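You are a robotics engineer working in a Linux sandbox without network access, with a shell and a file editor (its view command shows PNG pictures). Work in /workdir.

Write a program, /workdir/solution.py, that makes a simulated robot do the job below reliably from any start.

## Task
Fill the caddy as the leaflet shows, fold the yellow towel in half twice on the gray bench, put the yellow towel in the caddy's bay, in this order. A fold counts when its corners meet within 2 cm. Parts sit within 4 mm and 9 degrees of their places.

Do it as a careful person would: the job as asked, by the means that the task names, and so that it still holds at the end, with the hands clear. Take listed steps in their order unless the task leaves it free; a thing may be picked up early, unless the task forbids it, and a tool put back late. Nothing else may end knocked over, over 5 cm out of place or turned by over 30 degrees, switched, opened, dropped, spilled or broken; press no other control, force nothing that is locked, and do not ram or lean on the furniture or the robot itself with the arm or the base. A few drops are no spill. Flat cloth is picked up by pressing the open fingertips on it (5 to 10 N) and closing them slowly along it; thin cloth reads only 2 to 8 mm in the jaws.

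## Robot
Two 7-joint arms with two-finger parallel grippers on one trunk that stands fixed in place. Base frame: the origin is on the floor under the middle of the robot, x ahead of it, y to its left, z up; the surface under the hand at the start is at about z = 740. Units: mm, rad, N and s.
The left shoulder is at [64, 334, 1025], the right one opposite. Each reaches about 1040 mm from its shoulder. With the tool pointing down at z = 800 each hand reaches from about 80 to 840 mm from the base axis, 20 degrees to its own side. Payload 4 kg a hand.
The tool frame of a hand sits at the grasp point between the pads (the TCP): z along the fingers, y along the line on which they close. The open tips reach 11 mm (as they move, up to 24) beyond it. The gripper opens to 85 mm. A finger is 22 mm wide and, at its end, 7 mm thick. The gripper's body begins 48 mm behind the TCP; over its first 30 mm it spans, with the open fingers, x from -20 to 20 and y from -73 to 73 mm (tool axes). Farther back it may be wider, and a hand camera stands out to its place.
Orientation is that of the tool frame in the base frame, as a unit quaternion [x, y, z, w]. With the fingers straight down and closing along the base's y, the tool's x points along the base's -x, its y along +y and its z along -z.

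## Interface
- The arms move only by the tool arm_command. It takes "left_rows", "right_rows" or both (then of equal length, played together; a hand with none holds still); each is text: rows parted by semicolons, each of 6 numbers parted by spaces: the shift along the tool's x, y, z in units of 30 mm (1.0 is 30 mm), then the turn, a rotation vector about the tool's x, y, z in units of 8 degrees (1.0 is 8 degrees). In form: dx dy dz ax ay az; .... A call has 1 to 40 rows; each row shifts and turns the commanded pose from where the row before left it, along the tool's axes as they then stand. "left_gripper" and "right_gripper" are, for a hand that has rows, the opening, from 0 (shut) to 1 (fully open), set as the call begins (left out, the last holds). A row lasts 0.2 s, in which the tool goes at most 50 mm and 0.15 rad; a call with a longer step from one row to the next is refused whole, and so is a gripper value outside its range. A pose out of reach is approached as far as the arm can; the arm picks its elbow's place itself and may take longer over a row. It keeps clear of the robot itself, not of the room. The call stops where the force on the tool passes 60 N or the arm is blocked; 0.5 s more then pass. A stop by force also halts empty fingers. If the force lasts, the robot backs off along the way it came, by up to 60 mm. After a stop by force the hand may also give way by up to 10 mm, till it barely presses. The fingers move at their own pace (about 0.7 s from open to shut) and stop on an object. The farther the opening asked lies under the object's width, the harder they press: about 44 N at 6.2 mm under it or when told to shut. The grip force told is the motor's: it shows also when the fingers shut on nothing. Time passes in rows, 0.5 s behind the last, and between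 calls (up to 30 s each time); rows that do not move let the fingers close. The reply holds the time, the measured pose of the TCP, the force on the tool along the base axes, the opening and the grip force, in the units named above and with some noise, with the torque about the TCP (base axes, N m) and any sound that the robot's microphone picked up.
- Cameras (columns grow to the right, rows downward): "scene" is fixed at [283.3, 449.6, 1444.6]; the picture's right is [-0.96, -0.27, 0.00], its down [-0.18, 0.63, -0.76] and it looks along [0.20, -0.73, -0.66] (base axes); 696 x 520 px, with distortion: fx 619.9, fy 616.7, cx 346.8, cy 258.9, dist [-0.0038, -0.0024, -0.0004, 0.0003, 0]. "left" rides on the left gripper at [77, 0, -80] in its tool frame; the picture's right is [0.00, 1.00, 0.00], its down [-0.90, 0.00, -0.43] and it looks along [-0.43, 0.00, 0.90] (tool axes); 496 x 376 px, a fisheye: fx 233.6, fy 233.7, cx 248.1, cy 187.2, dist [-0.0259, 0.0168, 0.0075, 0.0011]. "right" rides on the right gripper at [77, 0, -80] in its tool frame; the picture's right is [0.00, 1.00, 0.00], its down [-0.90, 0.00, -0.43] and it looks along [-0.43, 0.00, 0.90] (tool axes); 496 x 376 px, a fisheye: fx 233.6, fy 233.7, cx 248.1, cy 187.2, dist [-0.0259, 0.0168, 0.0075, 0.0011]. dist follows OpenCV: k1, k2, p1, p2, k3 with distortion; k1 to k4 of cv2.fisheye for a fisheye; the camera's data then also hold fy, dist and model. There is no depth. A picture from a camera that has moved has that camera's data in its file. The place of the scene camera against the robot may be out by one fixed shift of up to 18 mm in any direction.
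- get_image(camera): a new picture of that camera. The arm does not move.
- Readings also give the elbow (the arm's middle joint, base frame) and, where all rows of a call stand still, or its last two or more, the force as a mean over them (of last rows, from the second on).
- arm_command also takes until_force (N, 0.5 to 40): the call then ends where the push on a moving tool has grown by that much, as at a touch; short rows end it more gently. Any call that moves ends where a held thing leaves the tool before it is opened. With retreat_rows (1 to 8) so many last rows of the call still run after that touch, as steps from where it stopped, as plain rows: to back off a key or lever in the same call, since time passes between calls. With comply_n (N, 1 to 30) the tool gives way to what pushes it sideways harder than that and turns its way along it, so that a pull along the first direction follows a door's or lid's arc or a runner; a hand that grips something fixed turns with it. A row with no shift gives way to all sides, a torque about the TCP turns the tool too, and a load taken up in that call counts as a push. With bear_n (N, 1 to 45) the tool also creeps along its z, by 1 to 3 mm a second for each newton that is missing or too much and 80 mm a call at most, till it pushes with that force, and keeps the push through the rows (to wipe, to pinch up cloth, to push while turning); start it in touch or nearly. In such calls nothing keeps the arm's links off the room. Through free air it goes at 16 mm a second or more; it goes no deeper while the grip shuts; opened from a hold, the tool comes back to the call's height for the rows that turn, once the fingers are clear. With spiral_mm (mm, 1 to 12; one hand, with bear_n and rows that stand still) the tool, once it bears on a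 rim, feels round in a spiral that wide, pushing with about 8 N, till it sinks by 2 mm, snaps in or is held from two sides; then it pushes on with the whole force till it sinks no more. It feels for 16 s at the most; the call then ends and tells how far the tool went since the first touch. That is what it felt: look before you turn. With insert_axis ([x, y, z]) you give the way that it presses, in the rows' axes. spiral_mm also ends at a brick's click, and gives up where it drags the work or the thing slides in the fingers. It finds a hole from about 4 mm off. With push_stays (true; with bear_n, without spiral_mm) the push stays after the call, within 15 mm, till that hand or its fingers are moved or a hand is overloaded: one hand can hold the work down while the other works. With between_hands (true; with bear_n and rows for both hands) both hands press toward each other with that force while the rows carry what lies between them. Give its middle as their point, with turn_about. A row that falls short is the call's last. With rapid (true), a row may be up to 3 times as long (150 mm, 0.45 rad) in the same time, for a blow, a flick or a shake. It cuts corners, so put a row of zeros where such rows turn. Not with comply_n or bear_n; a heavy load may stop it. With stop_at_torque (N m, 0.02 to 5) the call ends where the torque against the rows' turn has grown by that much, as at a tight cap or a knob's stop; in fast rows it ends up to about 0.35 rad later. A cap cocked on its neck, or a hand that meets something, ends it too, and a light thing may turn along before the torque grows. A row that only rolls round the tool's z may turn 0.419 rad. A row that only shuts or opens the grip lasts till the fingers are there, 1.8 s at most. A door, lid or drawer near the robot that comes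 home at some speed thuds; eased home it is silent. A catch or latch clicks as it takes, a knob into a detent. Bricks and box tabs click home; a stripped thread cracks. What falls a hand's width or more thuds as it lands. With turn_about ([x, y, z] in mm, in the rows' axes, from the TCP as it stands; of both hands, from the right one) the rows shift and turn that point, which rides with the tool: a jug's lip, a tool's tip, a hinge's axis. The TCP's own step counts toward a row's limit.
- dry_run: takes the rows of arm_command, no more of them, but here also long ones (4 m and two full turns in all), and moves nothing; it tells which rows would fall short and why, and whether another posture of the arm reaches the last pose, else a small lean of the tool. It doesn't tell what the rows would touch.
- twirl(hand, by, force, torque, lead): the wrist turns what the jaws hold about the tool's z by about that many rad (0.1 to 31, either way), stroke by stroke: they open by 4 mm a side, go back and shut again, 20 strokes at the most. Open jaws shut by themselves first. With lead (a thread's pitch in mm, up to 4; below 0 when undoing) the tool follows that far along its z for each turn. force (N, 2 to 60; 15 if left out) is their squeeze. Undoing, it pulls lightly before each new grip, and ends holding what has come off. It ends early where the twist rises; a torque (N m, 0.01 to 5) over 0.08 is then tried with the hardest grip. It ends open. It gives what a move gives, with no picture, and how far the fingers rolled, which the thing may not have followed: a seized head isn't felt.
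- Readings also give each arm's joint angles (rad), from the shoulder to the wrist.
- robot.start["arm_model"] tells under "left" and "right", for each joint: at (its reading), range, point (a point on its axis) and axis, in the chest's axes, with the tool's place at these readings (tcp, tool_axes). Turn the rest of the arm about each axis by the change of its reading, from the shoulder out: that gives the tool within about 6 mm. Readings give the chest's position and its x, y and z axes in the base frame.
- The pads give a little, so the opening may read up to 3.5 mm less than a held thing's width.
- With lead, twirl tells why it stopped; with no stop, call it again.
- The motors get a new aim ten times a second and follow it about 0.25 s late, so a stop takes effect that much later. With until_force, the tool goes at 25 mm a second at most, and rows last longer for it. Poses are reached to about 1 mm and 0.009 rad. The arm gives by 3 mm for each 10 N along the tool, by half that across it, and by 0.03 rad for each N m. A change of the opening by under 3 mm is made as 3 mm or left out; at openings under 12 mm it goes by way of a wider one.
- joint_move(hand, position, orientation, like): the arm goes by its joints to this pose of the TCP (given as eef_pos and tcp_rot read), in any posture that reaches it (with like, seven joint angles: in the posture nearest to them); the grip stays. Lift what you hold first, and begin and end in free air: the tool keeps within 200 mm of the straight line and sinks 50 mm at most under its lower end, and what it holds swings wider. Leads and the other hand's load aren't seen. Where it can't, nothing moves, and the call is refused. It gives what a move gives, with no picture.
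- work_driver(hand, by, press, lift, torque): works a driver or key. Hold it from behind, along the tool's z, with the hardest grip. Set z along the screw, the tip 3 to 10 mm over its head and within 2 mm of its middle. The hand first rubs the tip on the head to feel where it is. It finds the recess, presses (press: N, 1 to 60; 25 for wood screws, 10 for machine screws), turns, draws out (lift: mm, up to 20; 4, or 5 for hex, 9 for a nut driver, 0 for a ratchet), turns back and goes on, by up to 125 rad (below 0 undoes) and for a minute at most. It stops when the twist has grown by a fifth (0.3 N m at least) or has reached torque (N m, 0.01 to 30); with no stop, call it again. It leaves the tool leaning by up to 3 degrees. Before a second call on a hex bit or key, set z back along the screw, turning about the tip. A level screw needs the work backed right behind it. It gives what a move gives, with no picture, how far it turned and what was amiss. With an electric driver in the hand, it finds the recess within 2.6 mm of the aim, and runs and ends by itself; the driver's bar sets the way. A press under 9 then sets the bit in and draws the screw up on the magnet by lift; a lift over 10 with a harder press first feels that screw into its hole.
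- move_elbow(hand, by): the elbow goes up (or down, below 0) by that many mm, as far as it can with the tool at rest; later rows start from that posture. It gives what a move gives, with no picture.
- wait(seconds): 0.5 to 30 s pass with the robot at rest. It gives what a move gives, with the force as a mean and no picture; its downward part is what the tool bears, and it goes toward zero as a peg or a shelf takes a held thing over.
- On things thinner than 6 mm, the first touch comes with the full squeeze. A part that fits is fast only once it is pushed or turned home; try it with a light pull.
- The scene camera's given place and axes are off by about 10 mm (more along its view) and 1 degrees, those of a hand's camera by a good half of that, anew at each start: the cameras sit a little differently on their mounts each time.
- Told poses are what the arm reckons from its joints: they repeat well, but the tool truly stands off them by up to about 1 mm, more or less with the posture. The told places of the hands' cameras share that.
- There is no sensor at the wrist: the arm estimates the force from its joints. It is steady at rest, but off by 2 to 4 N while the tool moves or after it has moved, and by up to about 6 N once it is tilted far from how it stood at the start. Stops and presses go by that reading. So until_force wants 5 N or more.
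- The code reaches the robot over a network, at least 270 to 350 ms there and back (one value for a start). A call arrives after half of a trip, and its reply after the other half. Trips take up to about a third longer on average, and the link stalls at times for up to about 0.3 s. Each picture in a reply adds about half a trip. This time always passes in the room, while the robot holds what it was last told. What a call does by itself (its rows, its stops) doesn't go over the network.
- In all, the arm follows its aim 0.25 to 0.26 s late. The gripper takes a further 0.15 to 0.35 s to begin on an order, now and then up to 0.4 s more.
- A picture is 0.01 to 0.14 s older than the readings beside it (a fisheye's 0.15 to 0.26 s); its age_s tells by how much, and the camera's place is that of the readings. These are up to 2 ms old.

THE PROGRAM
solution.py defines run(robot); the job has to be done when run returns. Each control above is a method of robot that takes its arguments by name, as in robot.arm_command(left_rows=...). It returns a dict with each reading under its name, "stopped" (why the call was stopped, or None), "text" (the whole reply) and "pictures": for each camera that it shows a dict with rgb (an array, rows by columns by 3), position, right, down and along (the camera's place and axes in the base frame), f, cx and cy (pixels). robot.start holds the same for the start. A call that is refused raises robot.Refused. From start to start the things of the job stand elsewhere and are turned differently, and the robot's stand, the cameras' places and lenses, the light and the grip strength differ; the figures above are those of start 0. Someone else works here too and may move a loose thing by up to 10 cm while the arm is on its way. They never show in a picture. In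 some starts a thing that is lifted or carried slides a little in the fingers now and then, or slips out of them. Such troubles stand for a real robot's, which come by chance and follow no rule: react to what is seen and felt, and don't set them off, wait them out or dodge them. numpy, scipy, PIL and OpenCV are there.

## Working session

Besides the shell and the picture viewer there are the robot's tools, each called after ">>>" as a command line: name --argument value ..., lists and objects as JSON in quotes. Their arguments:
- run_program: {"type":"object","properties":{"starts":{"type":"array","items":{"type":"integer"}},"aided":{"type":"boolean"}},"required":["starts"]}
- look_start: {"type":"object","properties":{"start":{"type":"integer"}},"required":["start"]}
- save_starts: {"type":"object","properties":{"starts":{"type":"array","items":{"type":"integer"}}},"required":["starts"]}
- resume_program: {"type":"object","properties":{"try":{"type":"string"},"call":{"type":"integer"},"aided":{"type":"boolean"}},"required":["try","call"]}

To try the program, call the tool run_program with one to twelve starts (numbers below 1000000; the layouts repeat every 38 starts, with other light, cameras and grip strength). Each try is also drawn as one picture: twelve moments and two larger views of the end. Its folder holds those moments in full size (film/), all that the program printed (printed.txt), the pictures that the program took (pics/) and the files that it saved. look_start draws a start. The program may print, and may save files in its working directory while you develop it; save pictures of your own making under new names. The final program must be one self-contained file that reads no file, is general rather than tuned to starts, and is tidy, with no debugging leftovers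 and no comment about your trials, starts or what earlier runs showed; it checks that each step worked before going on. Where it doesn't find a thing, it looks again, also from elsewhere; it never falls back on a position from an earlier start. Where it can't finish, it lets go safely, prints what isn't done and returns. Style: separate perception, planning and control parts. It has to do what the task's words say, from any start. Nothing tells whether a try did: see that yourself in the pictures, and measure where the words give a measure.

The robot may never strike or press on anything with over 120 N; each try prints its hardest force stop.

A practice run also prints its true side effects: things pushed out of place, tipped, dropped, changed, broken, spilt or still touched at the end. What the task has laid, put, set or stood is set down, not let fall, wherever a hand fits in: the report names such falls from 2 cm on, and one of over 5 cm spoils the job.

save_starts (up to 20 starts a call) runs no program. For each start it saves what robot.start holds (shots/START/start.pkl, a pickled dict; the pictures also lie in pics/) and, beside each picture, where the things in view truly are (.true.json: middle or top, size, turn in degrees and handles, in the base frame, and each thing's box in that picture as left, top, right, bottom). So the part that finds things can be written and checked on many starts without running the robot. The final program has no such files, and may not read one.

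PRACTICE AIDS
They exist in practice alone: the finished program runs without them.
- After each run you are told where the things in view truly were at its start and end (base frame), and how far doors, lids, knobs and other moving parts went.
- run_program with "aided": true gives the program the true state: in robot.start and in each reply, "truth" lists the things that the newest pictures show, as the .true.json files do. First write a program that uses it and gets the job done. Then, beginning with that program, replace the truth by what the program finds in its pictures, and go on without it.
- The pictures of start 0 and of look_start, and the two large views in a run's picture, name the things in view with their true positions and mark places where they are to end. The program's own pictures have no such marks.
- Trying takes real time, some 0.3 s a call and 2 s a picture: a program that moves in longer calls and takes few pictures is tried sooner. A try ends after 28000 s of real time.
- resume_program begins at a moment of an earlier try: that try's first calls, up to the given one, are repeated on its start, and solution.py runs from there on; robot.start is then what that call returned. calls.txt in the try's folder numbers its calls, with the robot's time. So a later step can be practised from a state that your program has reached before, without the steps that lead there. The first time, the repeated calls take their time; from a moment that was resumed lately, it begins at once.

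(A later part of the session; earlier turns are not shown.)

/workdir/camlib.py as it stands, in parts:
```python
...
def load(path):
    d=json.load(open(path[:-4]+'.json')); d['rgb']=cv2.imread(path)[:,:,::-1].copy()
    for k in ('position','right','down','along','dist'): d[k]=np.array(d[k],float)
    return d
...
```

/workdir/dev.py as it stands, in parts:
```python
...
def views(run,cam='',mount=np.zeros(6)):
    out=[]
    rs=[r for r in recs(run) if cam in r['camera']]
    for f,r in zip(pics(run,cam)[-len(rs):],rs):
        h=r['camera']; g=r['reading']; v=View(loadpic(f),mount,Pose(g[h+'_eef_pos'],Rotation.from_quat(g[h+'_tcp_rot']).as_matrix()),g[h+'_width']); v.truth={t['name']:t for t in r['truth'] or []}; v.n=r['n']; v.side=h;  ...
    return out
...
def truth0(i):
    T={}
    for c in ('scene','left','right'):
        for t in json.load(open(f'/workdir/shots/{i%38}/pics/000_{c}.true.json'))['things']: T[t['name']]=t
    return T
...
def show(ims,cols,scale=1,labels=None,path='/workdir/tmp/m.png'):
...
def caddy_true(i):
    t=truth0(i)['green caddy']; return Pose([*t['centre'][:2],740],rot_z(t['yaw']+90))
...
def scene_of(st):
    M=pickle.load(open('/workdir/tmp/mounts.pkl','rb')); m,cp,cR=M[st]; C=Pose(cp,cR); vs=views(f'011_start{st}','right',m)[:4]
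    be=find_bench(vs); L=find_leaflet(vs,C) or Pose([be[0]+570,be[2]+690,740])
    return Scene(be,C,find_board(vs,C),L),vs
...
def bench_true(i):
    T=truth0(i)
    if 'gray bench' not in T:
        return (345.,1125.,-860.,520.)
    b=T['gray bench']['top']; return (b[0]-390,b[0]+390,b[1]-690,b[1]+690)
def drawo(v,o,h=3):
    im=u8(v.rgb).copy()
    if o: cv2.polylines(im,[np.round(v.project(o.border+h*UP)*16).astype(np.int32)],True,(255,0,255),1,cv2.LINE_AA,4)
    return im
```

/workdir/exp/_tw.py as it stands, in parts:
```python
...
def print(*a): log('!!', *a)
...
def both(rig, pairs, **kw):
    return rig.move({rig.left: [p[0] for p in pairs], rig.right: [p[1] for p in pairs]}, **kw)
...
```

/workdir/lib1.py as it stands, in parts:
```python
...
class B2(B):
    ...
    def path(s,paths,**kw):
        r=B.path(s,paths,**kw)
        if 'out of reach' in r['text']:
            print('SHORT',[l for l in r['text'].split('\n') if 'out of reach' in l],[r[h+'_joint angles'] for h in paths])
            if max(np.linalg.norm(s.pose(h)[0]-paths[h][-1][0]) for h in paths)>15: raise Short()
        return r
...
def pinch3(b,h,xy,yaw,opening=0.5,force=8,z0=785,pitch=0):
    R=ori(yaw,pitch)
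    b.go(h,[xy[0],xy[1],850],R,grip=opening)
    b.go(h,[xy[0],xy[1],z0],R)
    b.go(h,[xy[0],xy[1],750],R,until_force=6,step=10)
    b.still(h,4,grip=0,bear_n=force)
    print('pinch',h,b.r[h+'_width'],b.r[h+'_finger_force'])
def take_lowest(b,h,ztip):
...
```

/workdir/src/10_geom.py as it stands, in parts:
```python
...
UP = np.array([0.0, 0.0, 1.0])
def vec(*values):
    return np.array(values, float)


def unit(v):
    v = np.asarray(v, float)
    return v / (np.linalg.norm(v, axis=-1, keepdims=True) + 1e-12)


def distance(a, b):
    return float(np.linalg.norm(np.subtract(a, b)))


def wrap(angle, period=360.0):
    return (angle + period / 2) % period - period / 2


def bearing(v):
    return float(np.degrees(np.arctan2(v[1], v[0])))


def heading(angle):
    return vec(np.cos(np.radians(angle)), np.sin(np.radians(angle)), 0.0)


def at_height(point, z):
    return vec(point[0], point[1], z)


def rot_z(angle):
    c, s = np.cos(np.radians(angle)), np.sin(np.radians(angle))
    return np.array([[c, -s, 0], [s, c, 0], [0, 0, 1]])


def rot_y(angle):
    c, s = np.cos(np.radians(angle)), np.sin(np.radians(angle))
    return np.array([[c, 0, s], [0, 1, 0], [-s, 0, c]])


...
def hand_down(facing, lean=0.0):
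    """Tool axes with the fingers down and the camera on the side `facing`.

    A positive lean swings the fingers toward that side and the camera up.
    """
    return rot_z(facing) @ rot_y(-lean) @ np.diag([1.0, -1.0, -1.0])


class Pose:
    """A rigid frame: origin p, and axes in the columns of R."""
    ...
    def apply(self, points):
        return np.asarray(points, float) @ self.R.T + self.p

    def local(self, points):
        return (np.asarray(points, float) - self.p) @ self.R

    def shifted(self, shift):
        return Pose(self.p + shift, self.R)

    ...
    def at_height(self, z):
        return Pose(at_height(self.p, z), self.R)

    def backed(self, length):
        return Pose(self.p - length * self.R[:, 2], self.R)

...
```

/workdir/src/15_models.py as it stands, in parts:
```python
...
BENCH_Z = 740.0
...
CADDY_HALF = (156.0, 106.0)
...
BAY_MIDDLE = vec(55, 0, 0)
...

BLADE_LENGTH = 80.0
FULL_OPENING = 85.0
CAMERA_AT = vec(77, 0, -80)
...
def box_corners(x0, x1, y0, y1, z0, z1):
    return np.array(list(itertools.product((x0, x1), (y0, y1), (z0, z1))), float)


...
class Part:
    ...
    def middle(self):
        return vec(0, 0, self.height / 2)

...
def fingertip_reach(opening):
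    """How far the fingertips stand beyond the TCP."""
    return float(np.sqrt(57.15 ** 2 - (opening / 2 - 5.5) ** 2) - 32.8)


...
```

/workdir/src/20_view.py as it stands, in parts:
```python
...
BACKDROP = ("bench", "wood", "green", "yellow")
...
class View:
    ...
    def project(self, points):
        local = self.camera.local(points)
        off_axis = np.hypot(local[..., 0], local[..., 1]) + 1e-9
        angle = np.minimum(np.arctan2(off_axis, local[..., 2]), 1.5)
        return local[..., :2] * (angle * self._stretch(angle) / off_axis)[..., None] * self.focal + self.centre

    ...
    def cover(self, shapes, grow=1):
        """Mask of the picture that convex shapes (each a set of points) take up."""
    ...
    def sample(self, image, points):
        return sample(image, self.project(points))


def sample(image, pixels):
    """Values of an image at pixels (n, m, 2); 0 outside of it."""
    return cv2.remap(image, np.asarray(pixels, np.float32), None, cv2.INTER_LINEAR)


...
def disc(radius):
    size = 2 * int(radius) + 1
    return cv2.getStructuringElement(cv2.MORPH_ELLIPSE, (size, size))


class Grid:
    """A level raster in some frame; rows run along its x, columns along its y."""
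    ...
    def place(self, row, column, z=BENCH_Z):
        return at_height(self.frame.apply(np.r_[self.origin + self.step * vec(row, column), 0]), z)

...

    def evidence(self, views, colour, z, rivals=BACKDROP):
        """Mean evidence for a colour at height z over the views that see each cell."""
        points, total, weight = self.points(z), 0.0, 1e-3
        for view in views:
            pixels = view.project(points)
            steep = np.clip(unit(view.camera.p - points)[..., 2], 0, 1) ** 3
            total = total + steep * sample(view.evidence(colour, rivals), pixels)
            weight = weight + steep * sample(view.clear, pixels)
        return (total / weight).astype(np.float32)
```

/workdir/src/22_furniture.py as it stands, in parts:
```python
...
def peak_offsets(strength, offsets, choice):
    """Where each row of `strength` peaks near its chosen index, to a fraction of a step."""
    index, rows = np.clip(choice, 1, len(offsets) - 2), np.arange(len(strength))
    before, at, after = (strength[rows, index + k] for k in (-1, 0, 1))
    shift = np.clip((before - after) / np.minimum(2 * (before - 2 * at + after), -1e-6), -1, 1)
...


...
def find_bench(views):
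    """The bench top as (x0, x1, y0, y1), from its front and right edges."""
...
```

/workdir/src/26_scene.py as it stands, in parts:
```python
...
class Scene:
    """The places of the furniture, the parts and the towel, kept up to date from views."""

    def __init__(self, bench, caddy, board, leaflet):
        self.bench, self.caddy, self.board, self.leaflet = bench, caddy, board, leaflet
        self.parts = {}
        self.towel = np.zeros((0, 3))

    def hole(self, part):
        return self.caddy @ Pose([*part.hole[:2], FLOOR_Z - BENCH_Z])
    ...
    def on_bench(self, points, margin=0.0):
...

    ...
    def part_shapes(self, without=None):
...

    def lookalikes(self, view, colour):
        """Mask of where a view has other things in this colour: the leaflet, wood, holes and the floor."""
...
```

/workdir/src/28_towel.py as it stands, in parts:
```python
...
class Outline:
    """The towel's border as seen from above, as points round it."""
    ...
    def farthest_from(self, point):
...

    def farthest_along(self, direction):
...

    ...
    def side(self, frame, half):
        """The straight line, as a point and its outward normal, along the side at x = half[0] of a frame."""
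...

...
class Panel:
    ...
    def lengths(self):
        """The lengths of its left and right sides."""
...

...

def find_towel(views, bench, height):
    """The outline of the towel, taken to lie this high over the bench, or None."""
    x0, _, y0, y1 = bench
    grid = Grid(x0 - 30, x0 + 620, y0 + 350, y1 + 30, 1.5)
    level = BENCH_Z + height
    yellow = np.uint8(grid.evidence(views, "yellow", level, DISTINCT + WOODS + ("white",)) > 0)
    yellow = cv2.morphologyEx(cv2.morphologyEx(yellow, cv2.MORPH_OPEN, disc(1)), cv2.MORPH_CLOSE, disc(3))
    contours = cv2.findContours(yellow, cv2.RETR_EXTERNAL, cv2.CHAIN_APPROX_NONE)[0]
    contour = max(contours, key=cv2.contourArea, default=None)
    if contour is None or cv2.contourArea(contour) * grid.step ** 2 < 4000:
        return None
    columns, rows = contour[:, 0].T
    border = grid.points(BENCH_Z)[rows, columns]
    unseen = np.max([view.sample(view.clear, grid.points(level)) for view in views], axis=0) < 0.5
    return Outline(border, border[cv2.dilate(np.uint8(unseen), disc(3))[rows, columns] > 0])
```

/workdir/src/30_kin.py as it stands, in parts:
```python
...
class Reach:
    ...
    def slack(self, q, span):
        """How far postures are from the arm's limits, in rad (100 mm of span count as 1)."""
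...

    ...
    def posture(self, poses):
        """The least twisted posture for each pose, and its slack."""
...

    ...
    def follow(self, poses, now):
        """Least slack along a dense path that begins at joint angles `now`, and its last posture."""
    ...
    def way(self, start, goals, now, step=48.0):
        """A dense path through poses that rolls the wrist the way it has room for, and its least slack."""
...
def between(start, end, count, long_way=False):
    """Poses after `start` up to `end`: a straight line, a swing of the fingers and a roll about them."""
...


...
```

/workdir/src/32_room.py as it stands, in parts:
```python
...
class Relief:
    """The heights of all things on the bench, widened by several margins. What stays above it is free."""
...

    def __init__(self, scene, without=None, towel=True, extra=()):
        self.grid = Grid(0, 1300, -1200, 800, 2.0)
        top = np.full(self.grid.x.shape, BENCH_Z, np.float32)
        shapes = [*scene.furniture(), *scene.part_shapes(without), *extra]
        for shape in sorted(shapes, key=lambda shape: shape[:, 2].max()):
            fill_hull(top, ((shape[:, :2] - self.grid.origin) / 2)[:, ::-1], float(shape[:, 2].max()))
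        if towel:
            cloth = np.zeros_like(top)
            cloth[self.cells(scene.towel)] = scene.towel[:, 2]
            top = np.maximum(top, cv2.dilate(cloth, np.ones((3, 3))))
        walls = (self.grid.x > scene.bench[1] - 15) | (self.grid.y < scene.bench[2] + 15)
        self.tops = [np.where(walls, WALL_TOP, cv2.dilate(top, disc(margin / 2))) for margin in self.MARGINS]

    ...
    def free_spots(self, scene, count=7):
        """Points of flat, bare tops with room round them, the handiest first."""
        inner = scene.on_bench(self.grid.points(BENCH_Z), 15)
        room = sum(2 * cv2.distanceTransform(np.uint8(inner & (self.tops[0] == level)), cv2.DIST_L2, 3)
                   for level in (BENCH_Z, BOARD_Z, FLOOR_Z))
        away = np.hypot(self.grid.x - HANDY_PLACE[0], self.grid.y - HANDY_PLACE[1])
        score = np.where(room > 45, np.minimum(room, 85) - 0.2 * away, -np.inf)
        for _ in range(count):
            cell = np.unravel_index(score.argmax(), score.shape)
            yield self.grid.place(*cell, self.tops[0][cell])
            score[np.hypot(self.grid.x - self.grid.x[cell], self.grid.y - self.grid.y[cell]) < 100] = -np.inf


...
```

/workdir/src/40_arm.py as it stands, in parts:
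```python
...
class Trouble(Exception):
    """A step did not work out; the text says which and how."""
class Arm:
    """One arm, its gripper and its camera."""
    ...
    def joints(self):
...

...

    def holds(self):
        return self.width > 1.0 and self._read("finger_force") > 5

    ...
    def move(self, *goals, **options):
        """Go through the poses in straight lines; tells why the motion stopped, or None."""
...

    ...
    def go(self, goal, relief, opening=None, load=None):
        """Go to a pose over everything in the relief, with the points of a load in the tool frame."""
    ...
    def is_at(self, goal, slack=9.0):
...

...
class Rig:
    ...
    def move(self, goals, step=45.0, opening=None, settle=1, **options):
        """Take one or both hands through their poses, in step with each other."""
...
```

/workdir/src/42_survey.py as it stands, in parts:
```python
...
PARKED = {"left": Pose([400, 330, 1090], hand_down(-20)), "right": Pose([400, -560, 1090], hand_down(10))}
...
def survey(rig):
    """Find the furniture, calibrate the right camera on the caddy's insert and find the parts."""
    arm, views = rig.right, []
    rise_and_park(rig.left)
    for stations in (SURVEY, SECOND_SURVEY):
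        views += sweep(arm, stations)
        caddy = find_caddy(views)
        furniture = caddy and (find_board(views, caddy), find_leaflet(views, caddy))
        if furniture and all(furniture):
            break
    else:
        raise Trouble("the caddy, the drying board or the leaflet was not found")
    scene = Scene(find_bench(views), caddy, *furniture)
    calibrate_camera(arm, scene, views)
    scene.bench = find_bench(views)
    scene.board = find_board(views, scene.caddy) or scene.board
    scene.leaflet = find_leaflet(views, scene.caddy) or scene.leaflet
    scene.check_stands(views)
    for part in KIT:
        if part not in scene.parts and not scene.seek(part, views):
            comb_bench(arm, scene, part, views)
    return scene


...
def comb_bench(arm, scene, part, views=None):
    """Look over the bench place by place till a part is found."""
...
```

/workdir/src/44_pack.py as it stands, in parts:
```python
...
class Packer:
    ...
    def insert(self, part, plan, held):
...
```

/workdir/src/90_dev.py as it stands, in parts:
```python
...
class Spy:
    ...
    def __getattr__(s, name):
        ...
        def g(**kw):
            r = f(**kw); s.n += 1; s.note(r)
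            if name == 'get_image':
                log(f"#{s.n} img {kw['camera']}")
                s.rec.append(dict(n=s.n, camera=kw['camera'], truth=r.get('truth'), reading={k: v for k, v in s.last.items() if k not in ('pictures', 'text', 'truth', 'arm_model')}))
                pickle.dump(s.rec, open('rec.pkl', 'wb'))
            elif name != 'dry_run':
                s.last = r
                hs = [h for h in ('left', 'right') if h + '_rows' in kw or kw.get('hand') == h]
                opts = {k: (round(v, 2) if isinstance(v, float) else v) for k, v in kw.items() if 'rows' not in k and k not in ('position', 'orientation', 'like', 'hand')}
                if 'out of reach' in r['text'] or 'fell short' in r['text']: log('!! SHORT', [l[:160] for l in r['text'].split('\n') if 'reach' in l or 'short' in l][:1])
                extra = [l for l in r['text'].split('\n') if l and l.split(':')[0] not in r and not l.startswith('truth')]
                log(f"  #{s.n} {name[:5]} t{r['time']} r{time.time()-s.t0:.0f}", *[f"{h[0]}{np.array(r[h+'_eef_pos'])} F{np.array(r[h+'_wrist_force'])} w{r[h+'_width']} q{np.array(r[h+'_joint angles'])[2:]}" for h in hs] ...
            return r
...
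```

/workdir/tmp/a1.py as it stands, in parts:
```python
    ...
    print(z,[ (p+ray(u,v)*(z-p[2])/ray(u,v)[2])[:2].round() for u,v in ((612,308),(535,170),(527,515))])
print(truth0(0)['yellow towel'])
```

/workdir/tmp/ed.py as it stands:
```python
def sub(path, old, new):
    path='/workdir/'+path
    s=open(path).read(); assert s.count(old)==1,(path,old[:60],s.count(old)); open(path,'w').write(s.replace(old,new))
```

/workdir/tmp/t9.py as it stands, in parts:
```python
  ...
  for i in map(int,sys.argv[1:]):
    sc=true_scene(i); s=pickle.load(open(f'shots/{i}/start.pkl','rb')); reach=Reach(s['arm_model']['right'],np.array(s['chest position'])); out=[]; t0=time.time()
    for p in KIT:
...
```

View /workdir/tmp/m.png

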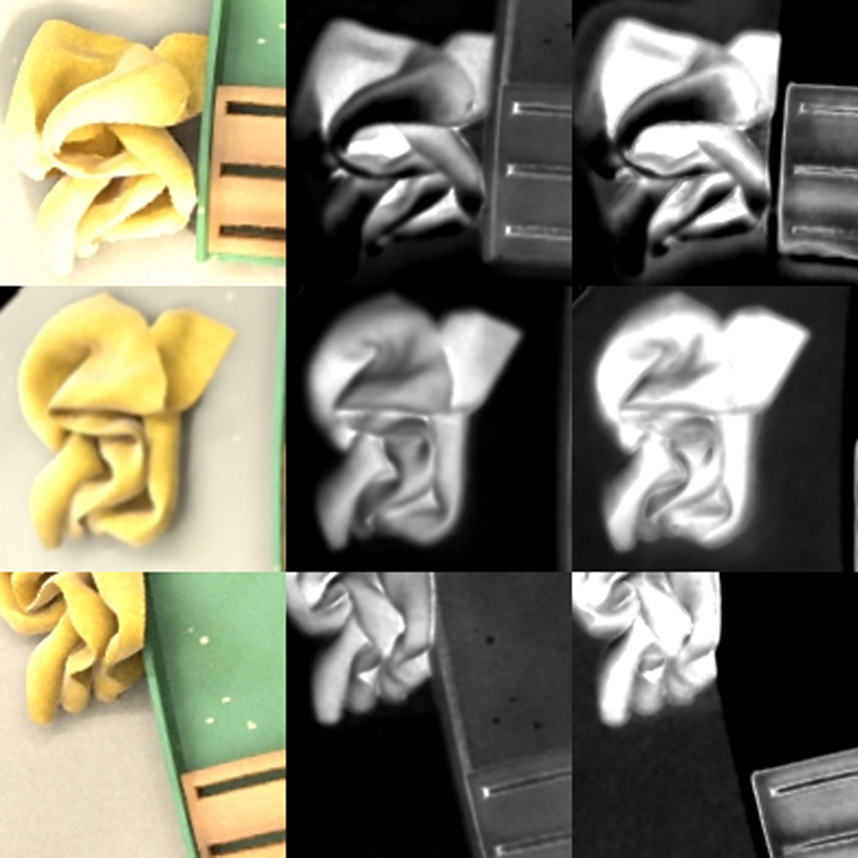

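```bash
cd /workdir && python3 - <<'E'
import sys; sys.path.insert(0,'tmp')
from ed import sub
sub('src/20_view.py','''    def evidence(self, views, colour, z, rivals=BACKDROP):
        """Mean evidence for a colour at height z over the views that see each cell."""
        points, total, weight = self.points(z), 0.0, 1e-3
        for view in views:
            pixels = view.project(points)
            steep = np.clip(unit(view.camera.p - points)[..., 2], 0, 1) ** 3
            total = total + steep * sample(view.evidence(colour, rivals), pixels)
            weight = weight + steep * sample(view.clear, pixels)
        return (total / weight).astype(np.float32)
''','''    def blend(self, views, images, z):
        """The mean of one image for each view, laid on the level z, over the views that see each cell."""
        points, total, weight = self.points(z), 0.0, 1e-3
        for view, image in zip(views, images):
            pixels = view.project(points)
            steep = np.clip(unit(view.camera.p - points)[..., 2], 0, 1) ** 3
            total = total + steep * sample(np.float32(image * view.clear), pixels)
            weight = weight + steep * sample(view.clear, pixels)
        return (total / weight).astype(np.float32)

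    def evidence(self, views, colour, z):
        return self.blend(views, [view.evidence(colour, BACKDROP) for view in views], z)
''')
s=open('src/28_towel.py').read()
s=s[:s.index('def find_towel')]+'''def is_towel(view, scene):
    """1 on the pixels that show the towel, -1 on the others."""
    red, blue, _ = cv2.split(view.tone)
    others = scene.lookalikes(view, "bamboo") | view.cover(scene.part_shapes(), 3)
    return np.where((blue < -0.22) & (red > -0.08) & (red < 0.42) & ~others, 1.0, -1.0)


def snapped(contour, yellowness):
    """The cells (column, row) of a contour, each moved across it to where the yellow begins."""
    along = unit(np.roll(contour, -4, axis=0) - np.roll(contour, 4, axis=0))
    inward, offsets = along[:, ::-1] * (1, -1), np.arange(-3, 3.1, 0.5)
    profiles = sample(yellowness, contour[:, None] + inward[:, None] * offsets[:, None])
    slope = np.gradient(cv2.GaussianBlur(profiles, (5, 5), 1.2), axis=1)
    return contour + inward * peak_offsets(slope, offsets, slope.argmax(axis=1))[0][:, None]


def find_towel(views, scene, height):
    """The outline of the towel, taken to lie this high over the bench, or None."""
    x0, _, y0, y1 = scene.bench
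    grid, level = Grid(x0 - 5, x0 + 620, y0 + 350, y1 + 5, 1.5), BENCH_Z + height
    cloth = np.uint8(grid.blend(views, [is_towel(view, scene) for view in views], level) > 0)
    cloth = cv2.morphologyEx(cv2.morphologyEx(cloth, cv2.MORPH_OPEN, disc(1)), cv2.MORPH_CLOSE, disc(3))
    contours = cv2.findContours(cloth, cv2.RETR_EXTERNAL, cv2.CHAIN_APPROX_NONE)[0]
    contour = max(contours, key=cv2.contourArea, default=None)
    if contour is None or cv2.contourArea(contour) * grid.step ** 2 < 4000:
        return None
    contour = contour[:, 0]
    cells = snapped(contour, grid.blend(views, [view.rgb @ vec(0.5, 0.5, -1.1) for view in views], level))
    border = np.c_[grid.origin + grid.step * cells[:, ::-1], np.full(len(cells), BENCH_Z)]
    unseen = np.uint8(grid.blend(views, [1.0] * len(views), level) < 0.5)
    return Outline(border, border[cv2.dilate(unseen, disc(3))[contour[:, 1], contour[:, 0]] > 0])
'''
open('src/28_towel.py','w').write(s)
E
grep -n "\.evidence(" src/*.py | cut -c1-150
cat > tmp/a2.py <<'E'
import sys; sys.path.insert(0,'/workdir')
from dev import *
ims=[];L=[]
for st in (13,4,9,26,30,29):
    sc,_=scene_of(st); V=views(f'011_start{st}','right',pickle.load(open('/workdir/tmp/mounts.pkl','rb'))[st][0])
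    v=V[4]; o=find_towel([v],sc,15); im=drawo(v,o,15); c=v.project(o.middle).astype(int)
    p=o.farthest_along(180); q=p+25*heading(o.inward(p)); cv2.line(im,tuple(v.project(p+15*UP).astype(int)),tuple(v.project(q+15*UP).astype(int)),(0,0,255))
    ims.append(im[:150,max(c[0]-75,0):][:,:150]); L.append(f'{st} {o and round(o.area)} {o and len(o.cut)}')
show(ims,6,1.4,L)
for st in (0,13,18,2,21,26,29,30,31,4,8,9):
    sc,_=scene_of(st); f=sc.leaflet.apply(box_corners(-97,97,-210,210,0,0))[::2]; print(st,round(sc.bench[0]),round(sc.bench[3]),'leaflet front',(f[:2,:2]-[sc.bench[0],0]).round().tolist(),'in caddy',sc.caddy.local(f[:2])[:,:2].round().tolist())
E
python3 tmp/a2.py
```

```text
src/20_view.py:177:        return self.blend(views, [view.evidence(colour, BACKDROP) for view in views], z)
src/22_furniture.py:37:    layers = [grid.evidence(views, colour, INSERT_Z - 3) for colour in ("green", "wood")]
src/22_furniture.py:173:    layers = [np.where(beside.any(axis=-1), grid.evidence(views, "wood", BOARD_Z), np.float32(-1))]
src/22_furniture.py:174:    layers += [np.maximum(grid.evidence(views, colour, RACK_Z + 15), 0) for colour in ("red", "blue")]
src/22_furniture.py:179:    wood = [(view, view.evidence("wood", BACKDROP)) for view in views]
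src/22_furniture.py:223:    green = grid.evidence(views, "green", level) > 0.3
src/24_parts.py:24:            evidence = view.evidence(colour, DISTINCT if colour == "bamboo" else DISTINCT + WOODS)
0 294 570 leaflet front [[455.0, -339.0], [454.0, 81.0]] in caddy [[215.0, -144.0], [223.0, 276.0]]
13 194 522 leaflet front [[512.0, -394.0], [467.0, 24.0]] in caddy [[262.0, -224.0], [173.0, 187.0]]
18 342 418 leaflet front [[470.0, -497.0], [474.0, -77.0]] in caddy [[215.0, -137.0], [152.0, 278.0]]
2 246 422 leaflet front [[511.0, -476.0], [447.0, -61.0]] in caddy [[255.0, -143.0], [170.0, 268.0]]
21 394 570 leaflet front [[473.0, -330.0], [473.0, 90.0]] in caddy [[206.0, -269.0], [301.0, 140.0]]
26 294 470 leaflet front [[385.0, -383.0], [506.0, 19.0]] in caddy [[214.0, -105.0], [267.0, 311.0]]
29 342 370 leaflet front [[446.0, -518.0], [456.0, -98.0]] in caddy [[286.0, -84.0], [112.0, 298.0]]
30 294 370 leaflet front [[438.0, -556.0], [450.0, -136.0]] in caddy [[222.0, -234.0], [234.0, 186.0]]
31 194 470 leaflet front [[444.0, -392.0], [521.0, 21.0]] in caddy [[182.0, -206.0], [328.0, 188.0]]
4 194 570 leaflet front [[450.0, -316.0], [498.0, 102.0]] in caddy [[230.0, -133.0], [257.0, 286.0]]
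8 394 418 leaflet front [[473.0, -482.0], [473.0, -62.0]] in caddy [[218.0, -136.0], [174.0, 282.0]]
9 294 470 leaflet front [[498.0, -454.0], [468.0, -35.0]] in caddy [[226.0, -294.0], [273.0, 124.0]]
```

View /workdir/tmp/m.png

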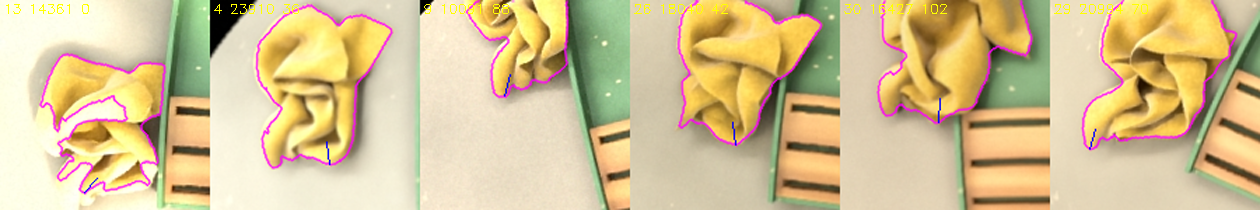

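```bash
cd /workdir && cat > src/36_cloth.py <<'E'
# ============================================================================
# Planning: handling the towel
# ============================================================================

FINGERTIPS = vec(0, 0, fingertip_reach(0))
RUN_UP = 95.0  # hanging cloth first grazes the bench this far, so that its hem trails and does not tuck under


class Site:
    """The free part of the bench left of the caddy; places on it count from its near right corner."""

    def __init__(self, scene):
        front, _, _, left = scene.bench
        x, y = CADDY_HALF
        caddy = scene.caddy.apply(box_corners(-x, x, -y, y, 0, 0))[:, 1].max()
        self.corner = vec(max(front, 280), max(caddy + 45, min(-60, left - 490)), BENCH_Z)

    def at(self, ahead, aside, height=0.0):
        return self.corner + (ahead, aside, height)


@dataclass(frozen=True)
class Station:
    """A point on the way of held cloth, the way it faces there, and how far the fingers lean that way."""
    point: np.ndarray
    direction: float
    lean: float = 0.0

    def moved(self, ahead=0.0, up=0.0, lean=None):
        point = self.point + ahead * heading(self.direction) + up * UP
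        return Station(point, self.direction, self.lean if lean is None else lean)


@dataclass(frozen=True)
class Hold:
    """How a hand stands to a station: how far to its left, with its camera on which side, and leaning toward that."""
    aside: float = 0.0
    facing: float = 0.0
    splay: float = 0.0

    def pose(self, reach, station, opening=0.0, slack=0.14):
        R = rot_z(station.direction) @ rot_y(-station.lean) @ hand_down(self.facing, self.splay)
        point = station.point + self.aside * heading(station.direction + 90)
        return leaned(reach, point, R, fingertip_reach(opening) * UP, slack)


def leaned(reach, point, R, offset, slack=0.14):
    """A tool pose that has its point `offset` at a point, with axes R or tilted as little as the arm needs."""
    angles = np.radians(np.arange(-60, 61, 3))
    tilts = np.array(list(itertools.product(angles, angles)))
    across = unit(at_height(R[:, 0], 0))
    axes = Rotation.from_rotvec(tilts @ [across, np.cross(UP, across)]).as_matrix() @ R
    places = point - axes @ offset
    lack = np.maximum(slack - reach.slack(*reach.joints(places, axes)), 0)
    best = (np.hypot(tilts[:, 0], 1.4 * tilts[:, 1]) + 20 * lack).argmin()
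    return Pose(places[best], axes[best])


def overlook(reach, camera):
    """A pose of the right hand from which its camera looks down from a place."""
    return leaned(reach, camera, hand_down(80, 10), CAMERA_AT, 0.2)


def rest_pose(reach, site, side):
    """Where a hand waits while the other works on the site."""
    station = Station(site.at(120, 500, 250), 60) if side == "left" else Station(site.at(100, -230, 300), -20)
    return Hold().pose(reach, station)


def tip_pinch(outline, tip, inset, facing):
    """The station and hold that pinch a tip of the cloth, with the camera about on the side `facing`."""
    inward = outline.inward(tip)
    return Station(tip + inset * heading(inward), inward), Hold(facing=90 if wrap(facing - inward) > 0 else -90)


def pair_pinch(left, right):
    """The station between two points, facing across the line through them, and half their distance."""
    return Station((left + right) / 2, bearing(left - right) - 90), distance(left, right) / 2


def heap_tip(outline, scene):
    """A point that sticks out of a heap, away from the caddy's walls, and best toward the right arm."""
    local = np.abs(scene.caddy.local(outline.border)[:, :2]) - CADDY_HALF
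    from_walls = np.where(local.max(axis=1) > 0, np.linalg.norm(np.maximum(local, 0), axis=1), -local.max(axis=1))
    out = outline.border - outline.middle
    score = np.linalg.norm(out, axis=1) + 0.3 * out @ heading(200) + 4 * np.minimum(from_walls, 50)
    return outline.border[score.argmax()]


def trailing(start, end):
    """Stations that hang cloth from one hand over a point, then draw it out along the bench toward another."""
    direction = bearing(end - start)
    last = Station(end, direction).moved(up=15)
    return [Station(start, direction).moved(up=450), last.moved(-25, 10), last]


def laying(end, direction, length, lean=-30):
    """Stations that lay hanging cloth of a length flat on the bench, drawing it up to a point."""
    last = Station(end, direction, lean).moved(up=12)
    return [last.moved(-length - RUN_UP, length + 4, 0), last.moved(-length, length - 30, lean / 3),
            last.moved(-length / 2, length / 2 - 22, 2 * lean / 3), last.moved(-25, 3), last]


def turning(start, end, height):
    """Stations that lift cloth at one station and turn it on its way to another."""
    turn = wrap(end.direction - start.direction)
    shares = np.linspace(0, 1, int(abs(turn) / 30) + 2)[:-1]
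    return [start.moved(up=40, lean=0)] + [
        Station(at_height(start.point + (end.point - start.point) * s, BENCH_Z + height), start.direction + turn * s)
        for s in shares]


def stowing(start, caddy, lead):
    """Stations that turn the folded towel on the bench and draw it over the caddy's left wall into the bay.

    The fingers hold it `lead` ahead of its middle.
    """
    def in_caddy(x, y, z, direction):
        return Station(caddy.apply(vec(x, y, z)), caddy.yaw + direction)

    entry = in_caddy(25, 225, 12, -72)
    turn = wrap(entry.direction - start.direction)
    first, last = (station.moved(-lead - 30).point for station in (start, entry))
    swing = [Station(at_height(first + (last - first) * s, entry.point[2]), start.direction + turn * s ** 1.5)
             .moved(lead + 30) for s in np.linspace(0, 1, 6)]
    x = BAY_MIDDLE[0]
    return swing + [in_caddy(x - 20, 195, 50, -76), in_caddy(x, 125, 55, -86), in_caddy(x, 60, 50, -90),
                    in_caddy(x, 30, 35, -90), in_caddy(x, -lead, 16, -90)]


def misfit(panel, folds):
    """By how much a panel differs at most from the towel folded so many times, either way round."""
    sizes = [np.divide(sides, FOLDED[folds]) + CREASE[folds] for sides in (TOWEL, TOWEL[::-1])]
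    return min(np.abs(np.r_[panel.lengths - length, panel.widths - width]).max() for length, width in sizes)
E
cat > src/46_fold.py <<'E'
# ============================================================================
# Control: folding the towel and stowing it
# ============================================================================

class Folder:
    """Opens the towel out, folds it and lays it in the bay; each step is chosen from a new look at it."""

    def __init__(self, rig, scene):
        self.rig, self.scene = rig, scene
        self.left, self.right = rig.left, rig.right
        self.place = scene.caddy.apply(vec(40, 230, 0))  # where the towel is expected
        self.folds = 0
        self.restarts = 0

    @property
    def site(self):
        return Site(self.scene)

    def fold_and_stow(self):
        troubles = 0
        for _ in range(40):
            try:
                if troubles > 1:
                    troubles = 0
                    self.fetch()
                elif self.advance():
                    return
                troubles = 0
            except Trouble as trouble:
                print(f"towel: {trouble}")
                troubles += 1
                self.let_go()
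        raise Trouble("the towel could not be folded and laid in the bay")

    def advance(self):
        """Look at the towel and take the step that it calls for; True once it lies folded in the bay."""
        self.rest(self.left)
        outline = self.look(self.place, (400, 330, 270)[self.folds], (3, 5, 8)[self.folds])
        panel = outline.panel(-30 if self.folds == 2 else 0)
        if self.folds == 2 and self.lies_in_bay(outline):
            return True
        while self.folds and not self.is_neat(panel, self.folds):
            self.folds -= 1
        if self.folds == 2:
            self.stow(panel)
        elif self.folds == 1:
            self.fold_strip(panel)
        elif self.is_neat(panel, 0):
            self.fold_sheet(panel)
        elif outline.area > 0.75 * np.prod(TOWEL):
            self.lay_anew(outline, panel)
        else:
            self.open_out(outline)
        return False

    def is_neat(self, panel, folds):
        return misfit(panel, folds) < 14 and panel.stray < 12 and panel.blunt < 16

    def lies_in_bay(self, outline):
        return (np.abs(self.scene.caddy.local(outline.middle) - BAY_MIDDLE) < 50).all()

    # ---- the steps

    def fetch(self):
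        """Take the towel from wherever it lies and draw it out on the site."""
        arm, site = self.right, self.site
        self.rest(self.left)
        self.folds = 0
        outline = self.look(self.place, 380, 15)
        station, hold = tip_pinch(outline, heap_tip(outline, self.scene), 24, -20)
        self.pinch({arm: hold}, station, 40)
        self.convey({arm: hold}, [station.moved(up=380)])
        self.lay({arm: Hold()}, trailing(site.at(75, 220), site.at(330, 60)), 40)
        self.place = site.at(200, 140)

    def open_out(self, outline):
        """Get two opposite corners in hand, then two neighbouring ones, and lay the towel flat by these."""
        site = self.site
        self.place = site.at(200, 200)
        for _ in range(3):
            outline, tip = self.trail_left(outline)
            if distance(tip, self.fingertips(self.left)) > 0.855 * np.hypot(*TOWEL):
                break
            self.release([self.left], 40)
            self.rest(self.left)
            outline = self.look(self.place, 400, 5)
        else:
            raise Trouble("no two opposite corners were found")
        self.join_left(outline, tip, laying(site.at(300, 205), 5, 200, 0))
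        self.release([self.right], 40)
        outline = self.look(site.at(170, 170), 300, 3, whole=False)
        self.join_left(outline, outline.farthest_along(200), laying(site.at(30 + TOWEL[1], 170), 0, TOWEL[1] - 15, 0))
        self.release([self.left, self.right], 40)
        self.place = site.at(170, 170)

    def trail_left(self, outline):
        """Draw the towel out by its nearest tip and keep hold; tells the new outline and the tip of its tail."""
        arm, site = self.left, self.site
        station, hold = tip_pinch(outline, outline.farthest_from(site.at(400, 200)), 20, 10)
        self.rest(self.right)
        self.pinch({arm: hold}, station, 36)
        self.convey({arm: hold}, [station.moved(up=150)])
        self.convey({arm: Hold()}, trailing(site.at(70, 80), site.at(400, 410)))
        outline = self.look(site.at(170, 150), 330, 5, whole=False)
        return outline, outline.farthest_from(self.fingertips(arm))

    def join_left(self, outline, tip, stations):
        """Pinch a tip with the right hand, while the left holds another, and lay the towel down by both."""
        station, hold = tip_pinch(outline, tip, 17, -40)
        self.pinch({self.right: hold}, station, 32)
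        start, half = pair_pinch(self.fingertips(self.left), self.fingertips(self.right))
        holds = {self.left: Hold(half, 90), self.right: Hold(-half, -90)}
        self.convey(holds, turning(start, stations[0], stations[0].point[2] - BENCH_Z) + stations)

    def lay_anew(self, outline, panel):
        """Take a spread towel by its near corners, hang it and lay it flat."""
        corners = [outline.farthest_along(panel.direction + turn) for turn in (135, -135)]
        edge, half = pair_pinch(*corners)
        length = TOWEL[int(2 * half > np.mean(TOWEL))]
        start, holds = edge.moved(10), {self.left: Hold(half - 12, 90), self.right: Hold(12 - half, -90)}
        self.pinch(holds, start, 28)
        stations = laying(self.site.at(30 + length, 10 + half), 0, length - 12, 0)
        self.lay(holds, turning(start.moved(30), stations[0], length) + stations, 28)
        self.place = self.site.at(30 + length / 2, 10 + half)

    def fold_sheet(self, panel):
        """Lift the towel by the middles of two sides, so that it hangs double, and lay it along the site."""
        start, half = pair_pinch(*panel.flanks)
        holds = {self.left: Hold(half - 13, 90), self.right: Hold(13 - half, 90)}
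        self.pinch(holds, start, 50)
        site, length = self.site, panel.lengths.mean() / 2
        end = site.at(30 + half, np.clip(90 - site.corner[1], 15, 110))
        stations = laying(end, -90, length)
        self.folds, self.place = 1, end + length / 2 * heading(90)
        self.lay(holds, turning(start, stations[0], length + 25) + stations, 16)

    def fold_strip(self, panel):
        """Do the same with the halved towel, whose crease lies on the right."""
        start, half = pair_pinch(*panel.flanks)
        holds = {self.left: Hold(half - 16, 90), self.right: Hold(9 - half, -90, -8)}
        self.pinch(holds, start, 70, 10)
        end, length = self.site.at(205, 115), panel.lengths.mean() / 2
        stations = laying(end, -20, length)
        self.folds, self.place = 2, end - length / 2 * heading(-20)
        self.lay(holds, turning(start, stations[0], length + 25) + stations, 16)

    def stow(self, panel):
        """Pinch all layers at the last crease and draw the towel into the bay."""
        holds, half = {self.right: Hold(0, 90)}, panel.lengths.mean() / 2
        start = Station(panel.middle, panel.direction).moved(half + 4 - FULL_OPENING / 2)
        self.pinch(holds, start, FULL_OPENING, 10, -40)
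        self.place = self.scene.caddy.apply(BAY_MIDDLE)
        self.convey(holds, stowing(start.moved(-40), self.scene.caddy, half - 62), 13)
        self.release([self.right], FULL_OPENING)

    # ---- looking and handling

    def look(self, point, height, thickness, whole=True):
        """The towel's outline, seen from over a point and, if need be, from elsewhere too."""
        arm, views = self.right, []
        elsewhere = [self.site.at(200, 200), self.scene.caddy.p, self.site.at(100, 0), self.site.at(300, 100)]
        for _ in range(6):
            arm.go(overlook(arm.reach, at_height(point, BENCH_Z + height)), Relief(self.scene), FULL_OPENING)
            views.append(arm.look())
            outline = find_towel(views, self.scene, thickness)
            if outline is None and elsewhere:
                point, height = elsewhere.pop(0), 400
            elif outline is not None and whole and len(outline.cut) and len(views) < 4:
                point = (outline.cut.mean(axis=0) + outline.middle) / 2
            elif outline is not None:
                return outline
        raise Trouble("the towel was not found")

    def rest(self, arm):
        pose = rest_pose(arm.reach, self.site, arm.side)
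        if not arm.is_at(pose):
            arm.go(pose, Relief(self.scene))

    @staticmethod
    def fingertips(arm):
        return at_height(arm.pose.apply(FINGERTIPS), BENCH_Z)

    def pinch(self, holds, station, opening, force=7, sweep=0.0):
        """Press the open fingertips on the cloth and close them along it, moving ahead by `sweep` meanwhile."""
        poses = {arm: hold.pose(arm.reach, station.moved(up=8), opening, 0.05) for arm, hold in holds.items()}
        for arm in sorted(holds, key=lambda arm: arm is self.left):
            arm.go(holds[arm].pose(arm.reach, station.moved(up=100), opening), Relief(self.scene), opening)
        self.rig.move({arm: [pose.shifted(45 * UP)] for arm, pose in poses.items()}, 30, settle=0)
        self.rig.move({arm: [pose] for arm, pose in poses.items()}, until_force=force + 3)
        self.rig.play({arm: [arm.aim] * 6 for arm in holds}, settle=0, bear_n=force)
        rows = round(opening / 4.4) if sweep else 1
        self.rig.play({arm: between(arm.aim, arm.aim.shifted(sweep * heading(station.direction)), rows)
                       for arm in holds}, 0, bear_n=force)
        if not all(arm.holds(0.3) for arm in holds):
            raise Trouble("the fingers did not catch it")

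    def convey(self, holds, stations, step=28.0):
        """Take held cloth through stations."""
        paths = {arm: [hold.pose(arm.reach, station) for station in stations] for arm, hold in holds.items()}
        stopped = self.rig.move(paths, step, 0)
        if stopped or not all(arm.is_at(path[-1]) for arm, path in paths.items()):
            raise Trouble(f"the hands did not get it to its place: {stopped or 'out of reach'}")
        if not all(arm.holds(0.3) for arm in holds):
            raise Trouble("it slipped from the fingers")

    def lay(self, holds, stations, opening):
        self.convey(holds, stations)
        self.release(list(holds), opening)

    def release(self, arms, opening):
        """Open the fingers, draw them out of the cloth and rise."""
        self.rig.play({arm: [arm.aim] for arm in arms}, opening, 0)
        paths = {}
        for arm in arms:
            clear = arm.pose.backed(35).apply(FINGERTIPS)
            paths[arm] = [leaned(arm.reach, point, arm.pose.R, FINGERTIPS) for point in (clear, clear + 60 * UP)]
        self.rig.move(paths, 15, settle=0)

    def let_go(self):
        """Set down on the site whatever is still in the fingers, and open them."""
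        site, arms = self.site, [self.left, self.right]
        for arm in arms:
            if not arm.holds(0.3):
                self.release([arm], 40)
        arms = [arm for arm in arms if arm.holds(0.3)]
        if arms:
            spots = [np.clip(self.fingertips(arm), site.at(100, 20), site.at(330, 420)) for arm in arms]
            self.rig.move({arm: [leaned(arm.reach, at_height(spot, z), arm.pose.R, FINGERTIPS)
                                 for z in (arm.pose.p[2], BENCH_Z + 25)] for arm, spot in zip(arms, spots)}, 25)
            self.release(arms, 40)
E
python3 - <<'E'
import sys; sys.path.insert(0,'tmp')
from ed import sub
sub('src/15_models.py','BLADE_LENGTH = 80.0','''# The towel's sides; by what they are divided after no, one and two folds; and what the creases add to that.
TOWEL = (317.0, 285.0)
FOLDED = ((1, 1), (1, 2), (2, 2))
CREASE = ((0, 0), (0, 0), (0, 0))

BLADE_LENGTH = 80.0''')
sub('src/26_scene.py','        self.towel = np.zeros((0, 3))\n','')
sub('src/26_scene.py','The places of the furniture, the parts and the towel, kept','The places of the furniture and the parts, kept')
sub('src/32_room.py','without=None, towel=True, extra=()','without=None, extra=()')
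sub('src/32_room.py','''        if towel:
            cloth = np.zeros_like(top)
            cloth[self.cells(scene.towel)] = scene.towel[:, 2]
            top = np.maximum(top, cv2.dilate(cloth, np.ones((3, 3))))
''','')
sub('src/32_room.py','''        """Points of flat, bare tops with room round them, the handiest first."""
        inner = scene.on_bench(self.grid.points(BENCH_Z), 15)
''','''        """Points of flat, bare tops with room round them, the handiest first; none on the towel's side."""
        inner = scene.on_bench(self.grid.points(BENCH_Z), 15) & (self.grid.y < scene.caddy.p[1] + CADDY_HALF[1])
''')
sub('src/40_arm.py','''    def holds(self):
        return self.width > 1.0 and''','''    def holds(self, thickness=1.0):
        return self.width > thickness and''')
sub('src/42_survey.py','''    """Find the furniture, calibrate the right camera on the caddy's insert and find the parts."""''','''    """Find the furniture; tells the scene and the views of it."""''')
sub('src/42_survey.py','''    scene = Scene(find_bench(views), caddy, *furniture)
    calibrate_camera''','''    return Scene(find_bench(views), caddy, *furniture), views


def find_parts(arm, scene, views):
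    """Calibrate the camera on the caddy's insert, and find the parts in the survey's views or in new ones."""
    calibrate_camera''')
sub('src/42_survey.py','''            comb_bench(arm, scene, part, views)
    return scene
''','''            comb_bench(arm, scene, part, views)
''')
E
grep -n "towel" src/3[24]*.py src/4[024]*.py
cat > tmp/mock.py <<'E'
import sys; sys.path.insert(0,'/workdir')
from dev import *
def segd(a,b,c,d):
    s=np.linspace(0,1,12)[:,None]; return np.linalg.norm((a+(b-a)*s)[:,None]-(c+(d-c)*s)[None],axis=2).min()
def links(reach,pose):
    w=pose.p-reach.hand*pose.R[:,2]; t=w-reach.shoulder; d=min(np.linalg.norm(t),734.9); al=unit(t)
    rise=np.arccos((reach.upper**2+d*d-reach.fore**2)/(2*reach.upper*d)); e=reach.shoulder+reach.upper*(np.cos(rise)*al+np.sin(rise)*unit(UP-al*al[2]))
    return [(reach.shoulder,e,55),(e,w,50),(w,pose.backed(110).p,46),(pose.backed(110).p,pose.p,20),(pose.apply(vec(40,0,-105)),pose.apply(vec(80,0,-105)),22)]
class Fake(Outline):
    def __init__(s,corners):
        c=np.array(corners); b=np.vstack([np.linspace(p,q,int(distance(p,q)/1.5),endpoint=False) for p,q in zip(c,np.roll(c,-1,0))])
        Outline.__init__(s,b,[])
        assert s.area>0
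def rect(c,d,l,w): return Fake([c+rot_z(d)@vec(a*l/2,b*w/2,0) for a,b in ((1,1),(-1,1),(-1,-1),(1,-1))])
class MRig(Rig):
    def __init__(s,st):
        class R: pass
        R.start=st; s.robot=R; s.reading=dict(st); s.left,s.right=Arm(s,'left'),Arm(s,'right'); s.tag=''; s.stats={}
        for a in (s.left,s.right): s.put(a,PARKED[a.side],a.reach.posture([PARKED[a.side]])[0][0]); s.reading[a.side+'_finger_force']=40
    def put(s,a,p,q):
        s.reading.update({a.side+'_eef_pos':p.p,a.side+'_tcp_rot':Rotation.from_matrix(p.R).as_quat(),a.side+'_joint angles':q,a.side+'_elbow':[0,0,2000]}); a.aim=p
    def play(s,paths,opening=None,settle=1,**o):
        st=s.stats.setdefault(s.tag,[9,999,0,0]); n=len(next(iter(paths.values()))); st[3]+=0.2*(n+settle)+1
        for k in range(n):
            for a,path in paths.items():
                sl,q=a.reach.follow([path[k]],a.joints); st[0]=min(st[0],sl); s.put(a,path[k],q)
                if 'bear_n' in o: st[2]=max(st[2],np.degrees(np.arccos(-path[k].R[2,2])))
            if k%2==0: st[1]=min(st[1],min(segd(a,b,c,d)-r-r2 for a,b,r in links(s.left.reach,s.left.aim) for c,d,r2 in links(s.right.reach,s.right.aim)))
Arm.look=lambda s:None
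def regroup(s,goal,onward=None): print('REGROUP',s.side,s.rig.tag); s.rig.put(s,goal,s.reach.posture([goal])[0][0])
Arm.regroup=regroup
Q=[]
def find_towel(*a): return Q.pop(0)()
def sim(i,swap=False):
    rig=MRig(pickle.load(open(f'shots/{i}/start.pkl','rb'))); be=bench_true(i); C=caddy_true(i)
    if i==21: be=(395,1175,-810,570)
    if i==24: be=(245,1025,-910,470)
    sc=Scene(be,C,Pose([500,-700,740]),Pose([be[0]+570,be[2]+690,740])); F=Folder(rig,sc); S=F.site
    A,B=TOWEL[::-1] if not swap else TOWEL
    tw=at_height(truth0(i)['yellow towel']['centre'],740)
    rig.tag='fetch'; Q[:]=[lambda:rect(tw,30,150,150)]; F.fetch()
    rig.tag='open'
    Q[:]=[lambda:Fake([S.at(400,410),S.at(130,330),S.at(112,122),S.at(320,140)]),lambda:Fake([S.at(283,410),S.at(95,165),S.at(318,0)])]
    F.open_out(Fake([S.at(330,60),S.at(240,210),S.at(110,200),S.at(170,70)]))
    rig.tag='relay'; Q[:]=[lambda:0]*9; Q[0]=lambda:rect(F.place,0,A,B); F.rest(F.left); o=F.look(F.place,400,3); F.lay_anew(o,o.panel(0))
    for tag,d,l,w in (('fold1',0,A,B),('fold2',0,B,A/2),('stow',-20,B/2,A/2),('end',-90,B/2,A/2)):
        rig.tag=tag; Q[0]=lambda:rect(F.place,d,l,w); F.advance()
    print(i,S.corner[:2].round(),' '.join(f'{k} {v[0]:.2f}/{v[1]:.0f}/{v[2]:.0f}' for k,v in rig.stats.items()), [round(v[3]) for v in rig.stats.values()] if i==3 else '')
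for i in eval(sys.argv[1]): sim(i,len(sys.argv)>2)
E
time python3 tmp/mock.py 3,10,8,21,4,13,20,29,30,16,18
```

```text
src/32_room.py:47:        """Points of flat, bare tops with room round them, the handiest first; none on the towel's side."""Traceback (most recent call last):
  File "/workdir/tmp/mock.py", line 49, in <module>
    for i in eval(sys.argv[1]): sim(i,len(sys.argv)>2)
                                ~~~^^^^^^^^^^^^^^^^^^^
  File "/workdir/tmp/mock.py", line 41, in sim
    rig.tag='fetch'; Q[:]=[lambda:rect(tw,30,150,150)]; F.fetch()
                                                        ~~~~~~~^^
  File "src", line 2281, in fetch
  File "src", line 2377, in look
  File "src", line 1252, in find_towel
  File "src", line 1234, in is_towel
AttributeError: 'NoneType' object has no attribute 'tone'

real	0m0.482s
user	0m0.524s
sys	0m0.092s
```

```bash
cd /workdir && sed -i 's/^def find_towel(\*a): return Q.pop(0)()/import dev; dev.find_towel=lambda *a: Q.pop(0)()/' tmp/mock.py && time python3 tmp/mock.py 3,10,8,21,4,13,20,29,30,16,18
```

```text
3 [345.  83.] fetch 0.16/160/0 open -0.86/35/0 relay 0.14/184/0 fold1 0.16/-4/0 fold2 0.15/43/8 stow 0.14/91/0 end 0.94/534/0 [35, 85, 35, 31, 34, 35, 4]
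10 [395. -28.] fetch 0.15/212/0 open 0.13/122/0 relay 0.14/193/0 fold1 0.14/-24/0 fold2 0.14/43/8 stow 0.20/92/0 end 0.86/542/0 
8 [395. -70.] fetch 0.15/208/0 open 0.14/133/0 relay 0.14/193/0 fold1 0.15/-31/0 fold2 0.15/43/8 stow 0.25/98/0 end 0.51/550/0 
21 [395.  68.] fetch 0.14/188/0 open -0.84/65/0 relay 0.16/189/0 fold1 0.14/-27/0 fold2 0.14/43/8 stow 0.02/100/3 end 0.76/529/0 
4 [280. -13.] fetch 0.06/185/3 open -0.84/81/0 relay 0.07/193/0 fold1 0.23/-10/0 fold2 0.14/43/8 stow 0.42/84/0 end 0.66/533/0 
13 [280.  25.] fetch 0.07/174/3 open -0.88/51/0 relay 0.07/193/0 fold1 0.23/-18/0 fold2 -0.85/43/8 stow 0.45/84/0 end 0.82/532/0 
20 [280. -70.] fetch 0.15/190/0 open -0.84/117/0 relay 0.11/193/0 fold1 0.18/-10/0 fold2 0.15/43/8 stow 0.36/84/0 end 0.77/550/0 
29 [ 345. -109.] fetch 0.15/198/0 open 0.14/146/0 relay 0.34/193/0 fold1 0.15/-14/0 fold2 0.14/43/8 stow 0.44/92/0 end 0.88/550/0 
30 [ 295. -120.] fetch 0.14/198/0 open 0.14/152/0 relay 0.21/193/0 fold1 0.14/4/0 fold2 0.14/43/8 stow 0.33/91/0 end 0.98/550/0 
16 [395. -49.] fetch 0.14/208/0 open 0.13/127/0 relay 0.23/193/0 fold1 0.14/-29/0 fold2 0.18/43/8 stow 0.27/93/0 end 0.79/546/0 
18 [345. -70.] fetch 0.18/206/0 open 0.14/137/0 relay 0.30/193/0 fold1 0.15/-16/0 fold2 0.14/43/8 stow 0.41/89/0 end 0.75/550/0 
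real	0m13.032s
user	0m12.206s
sys	0m0.968s
```

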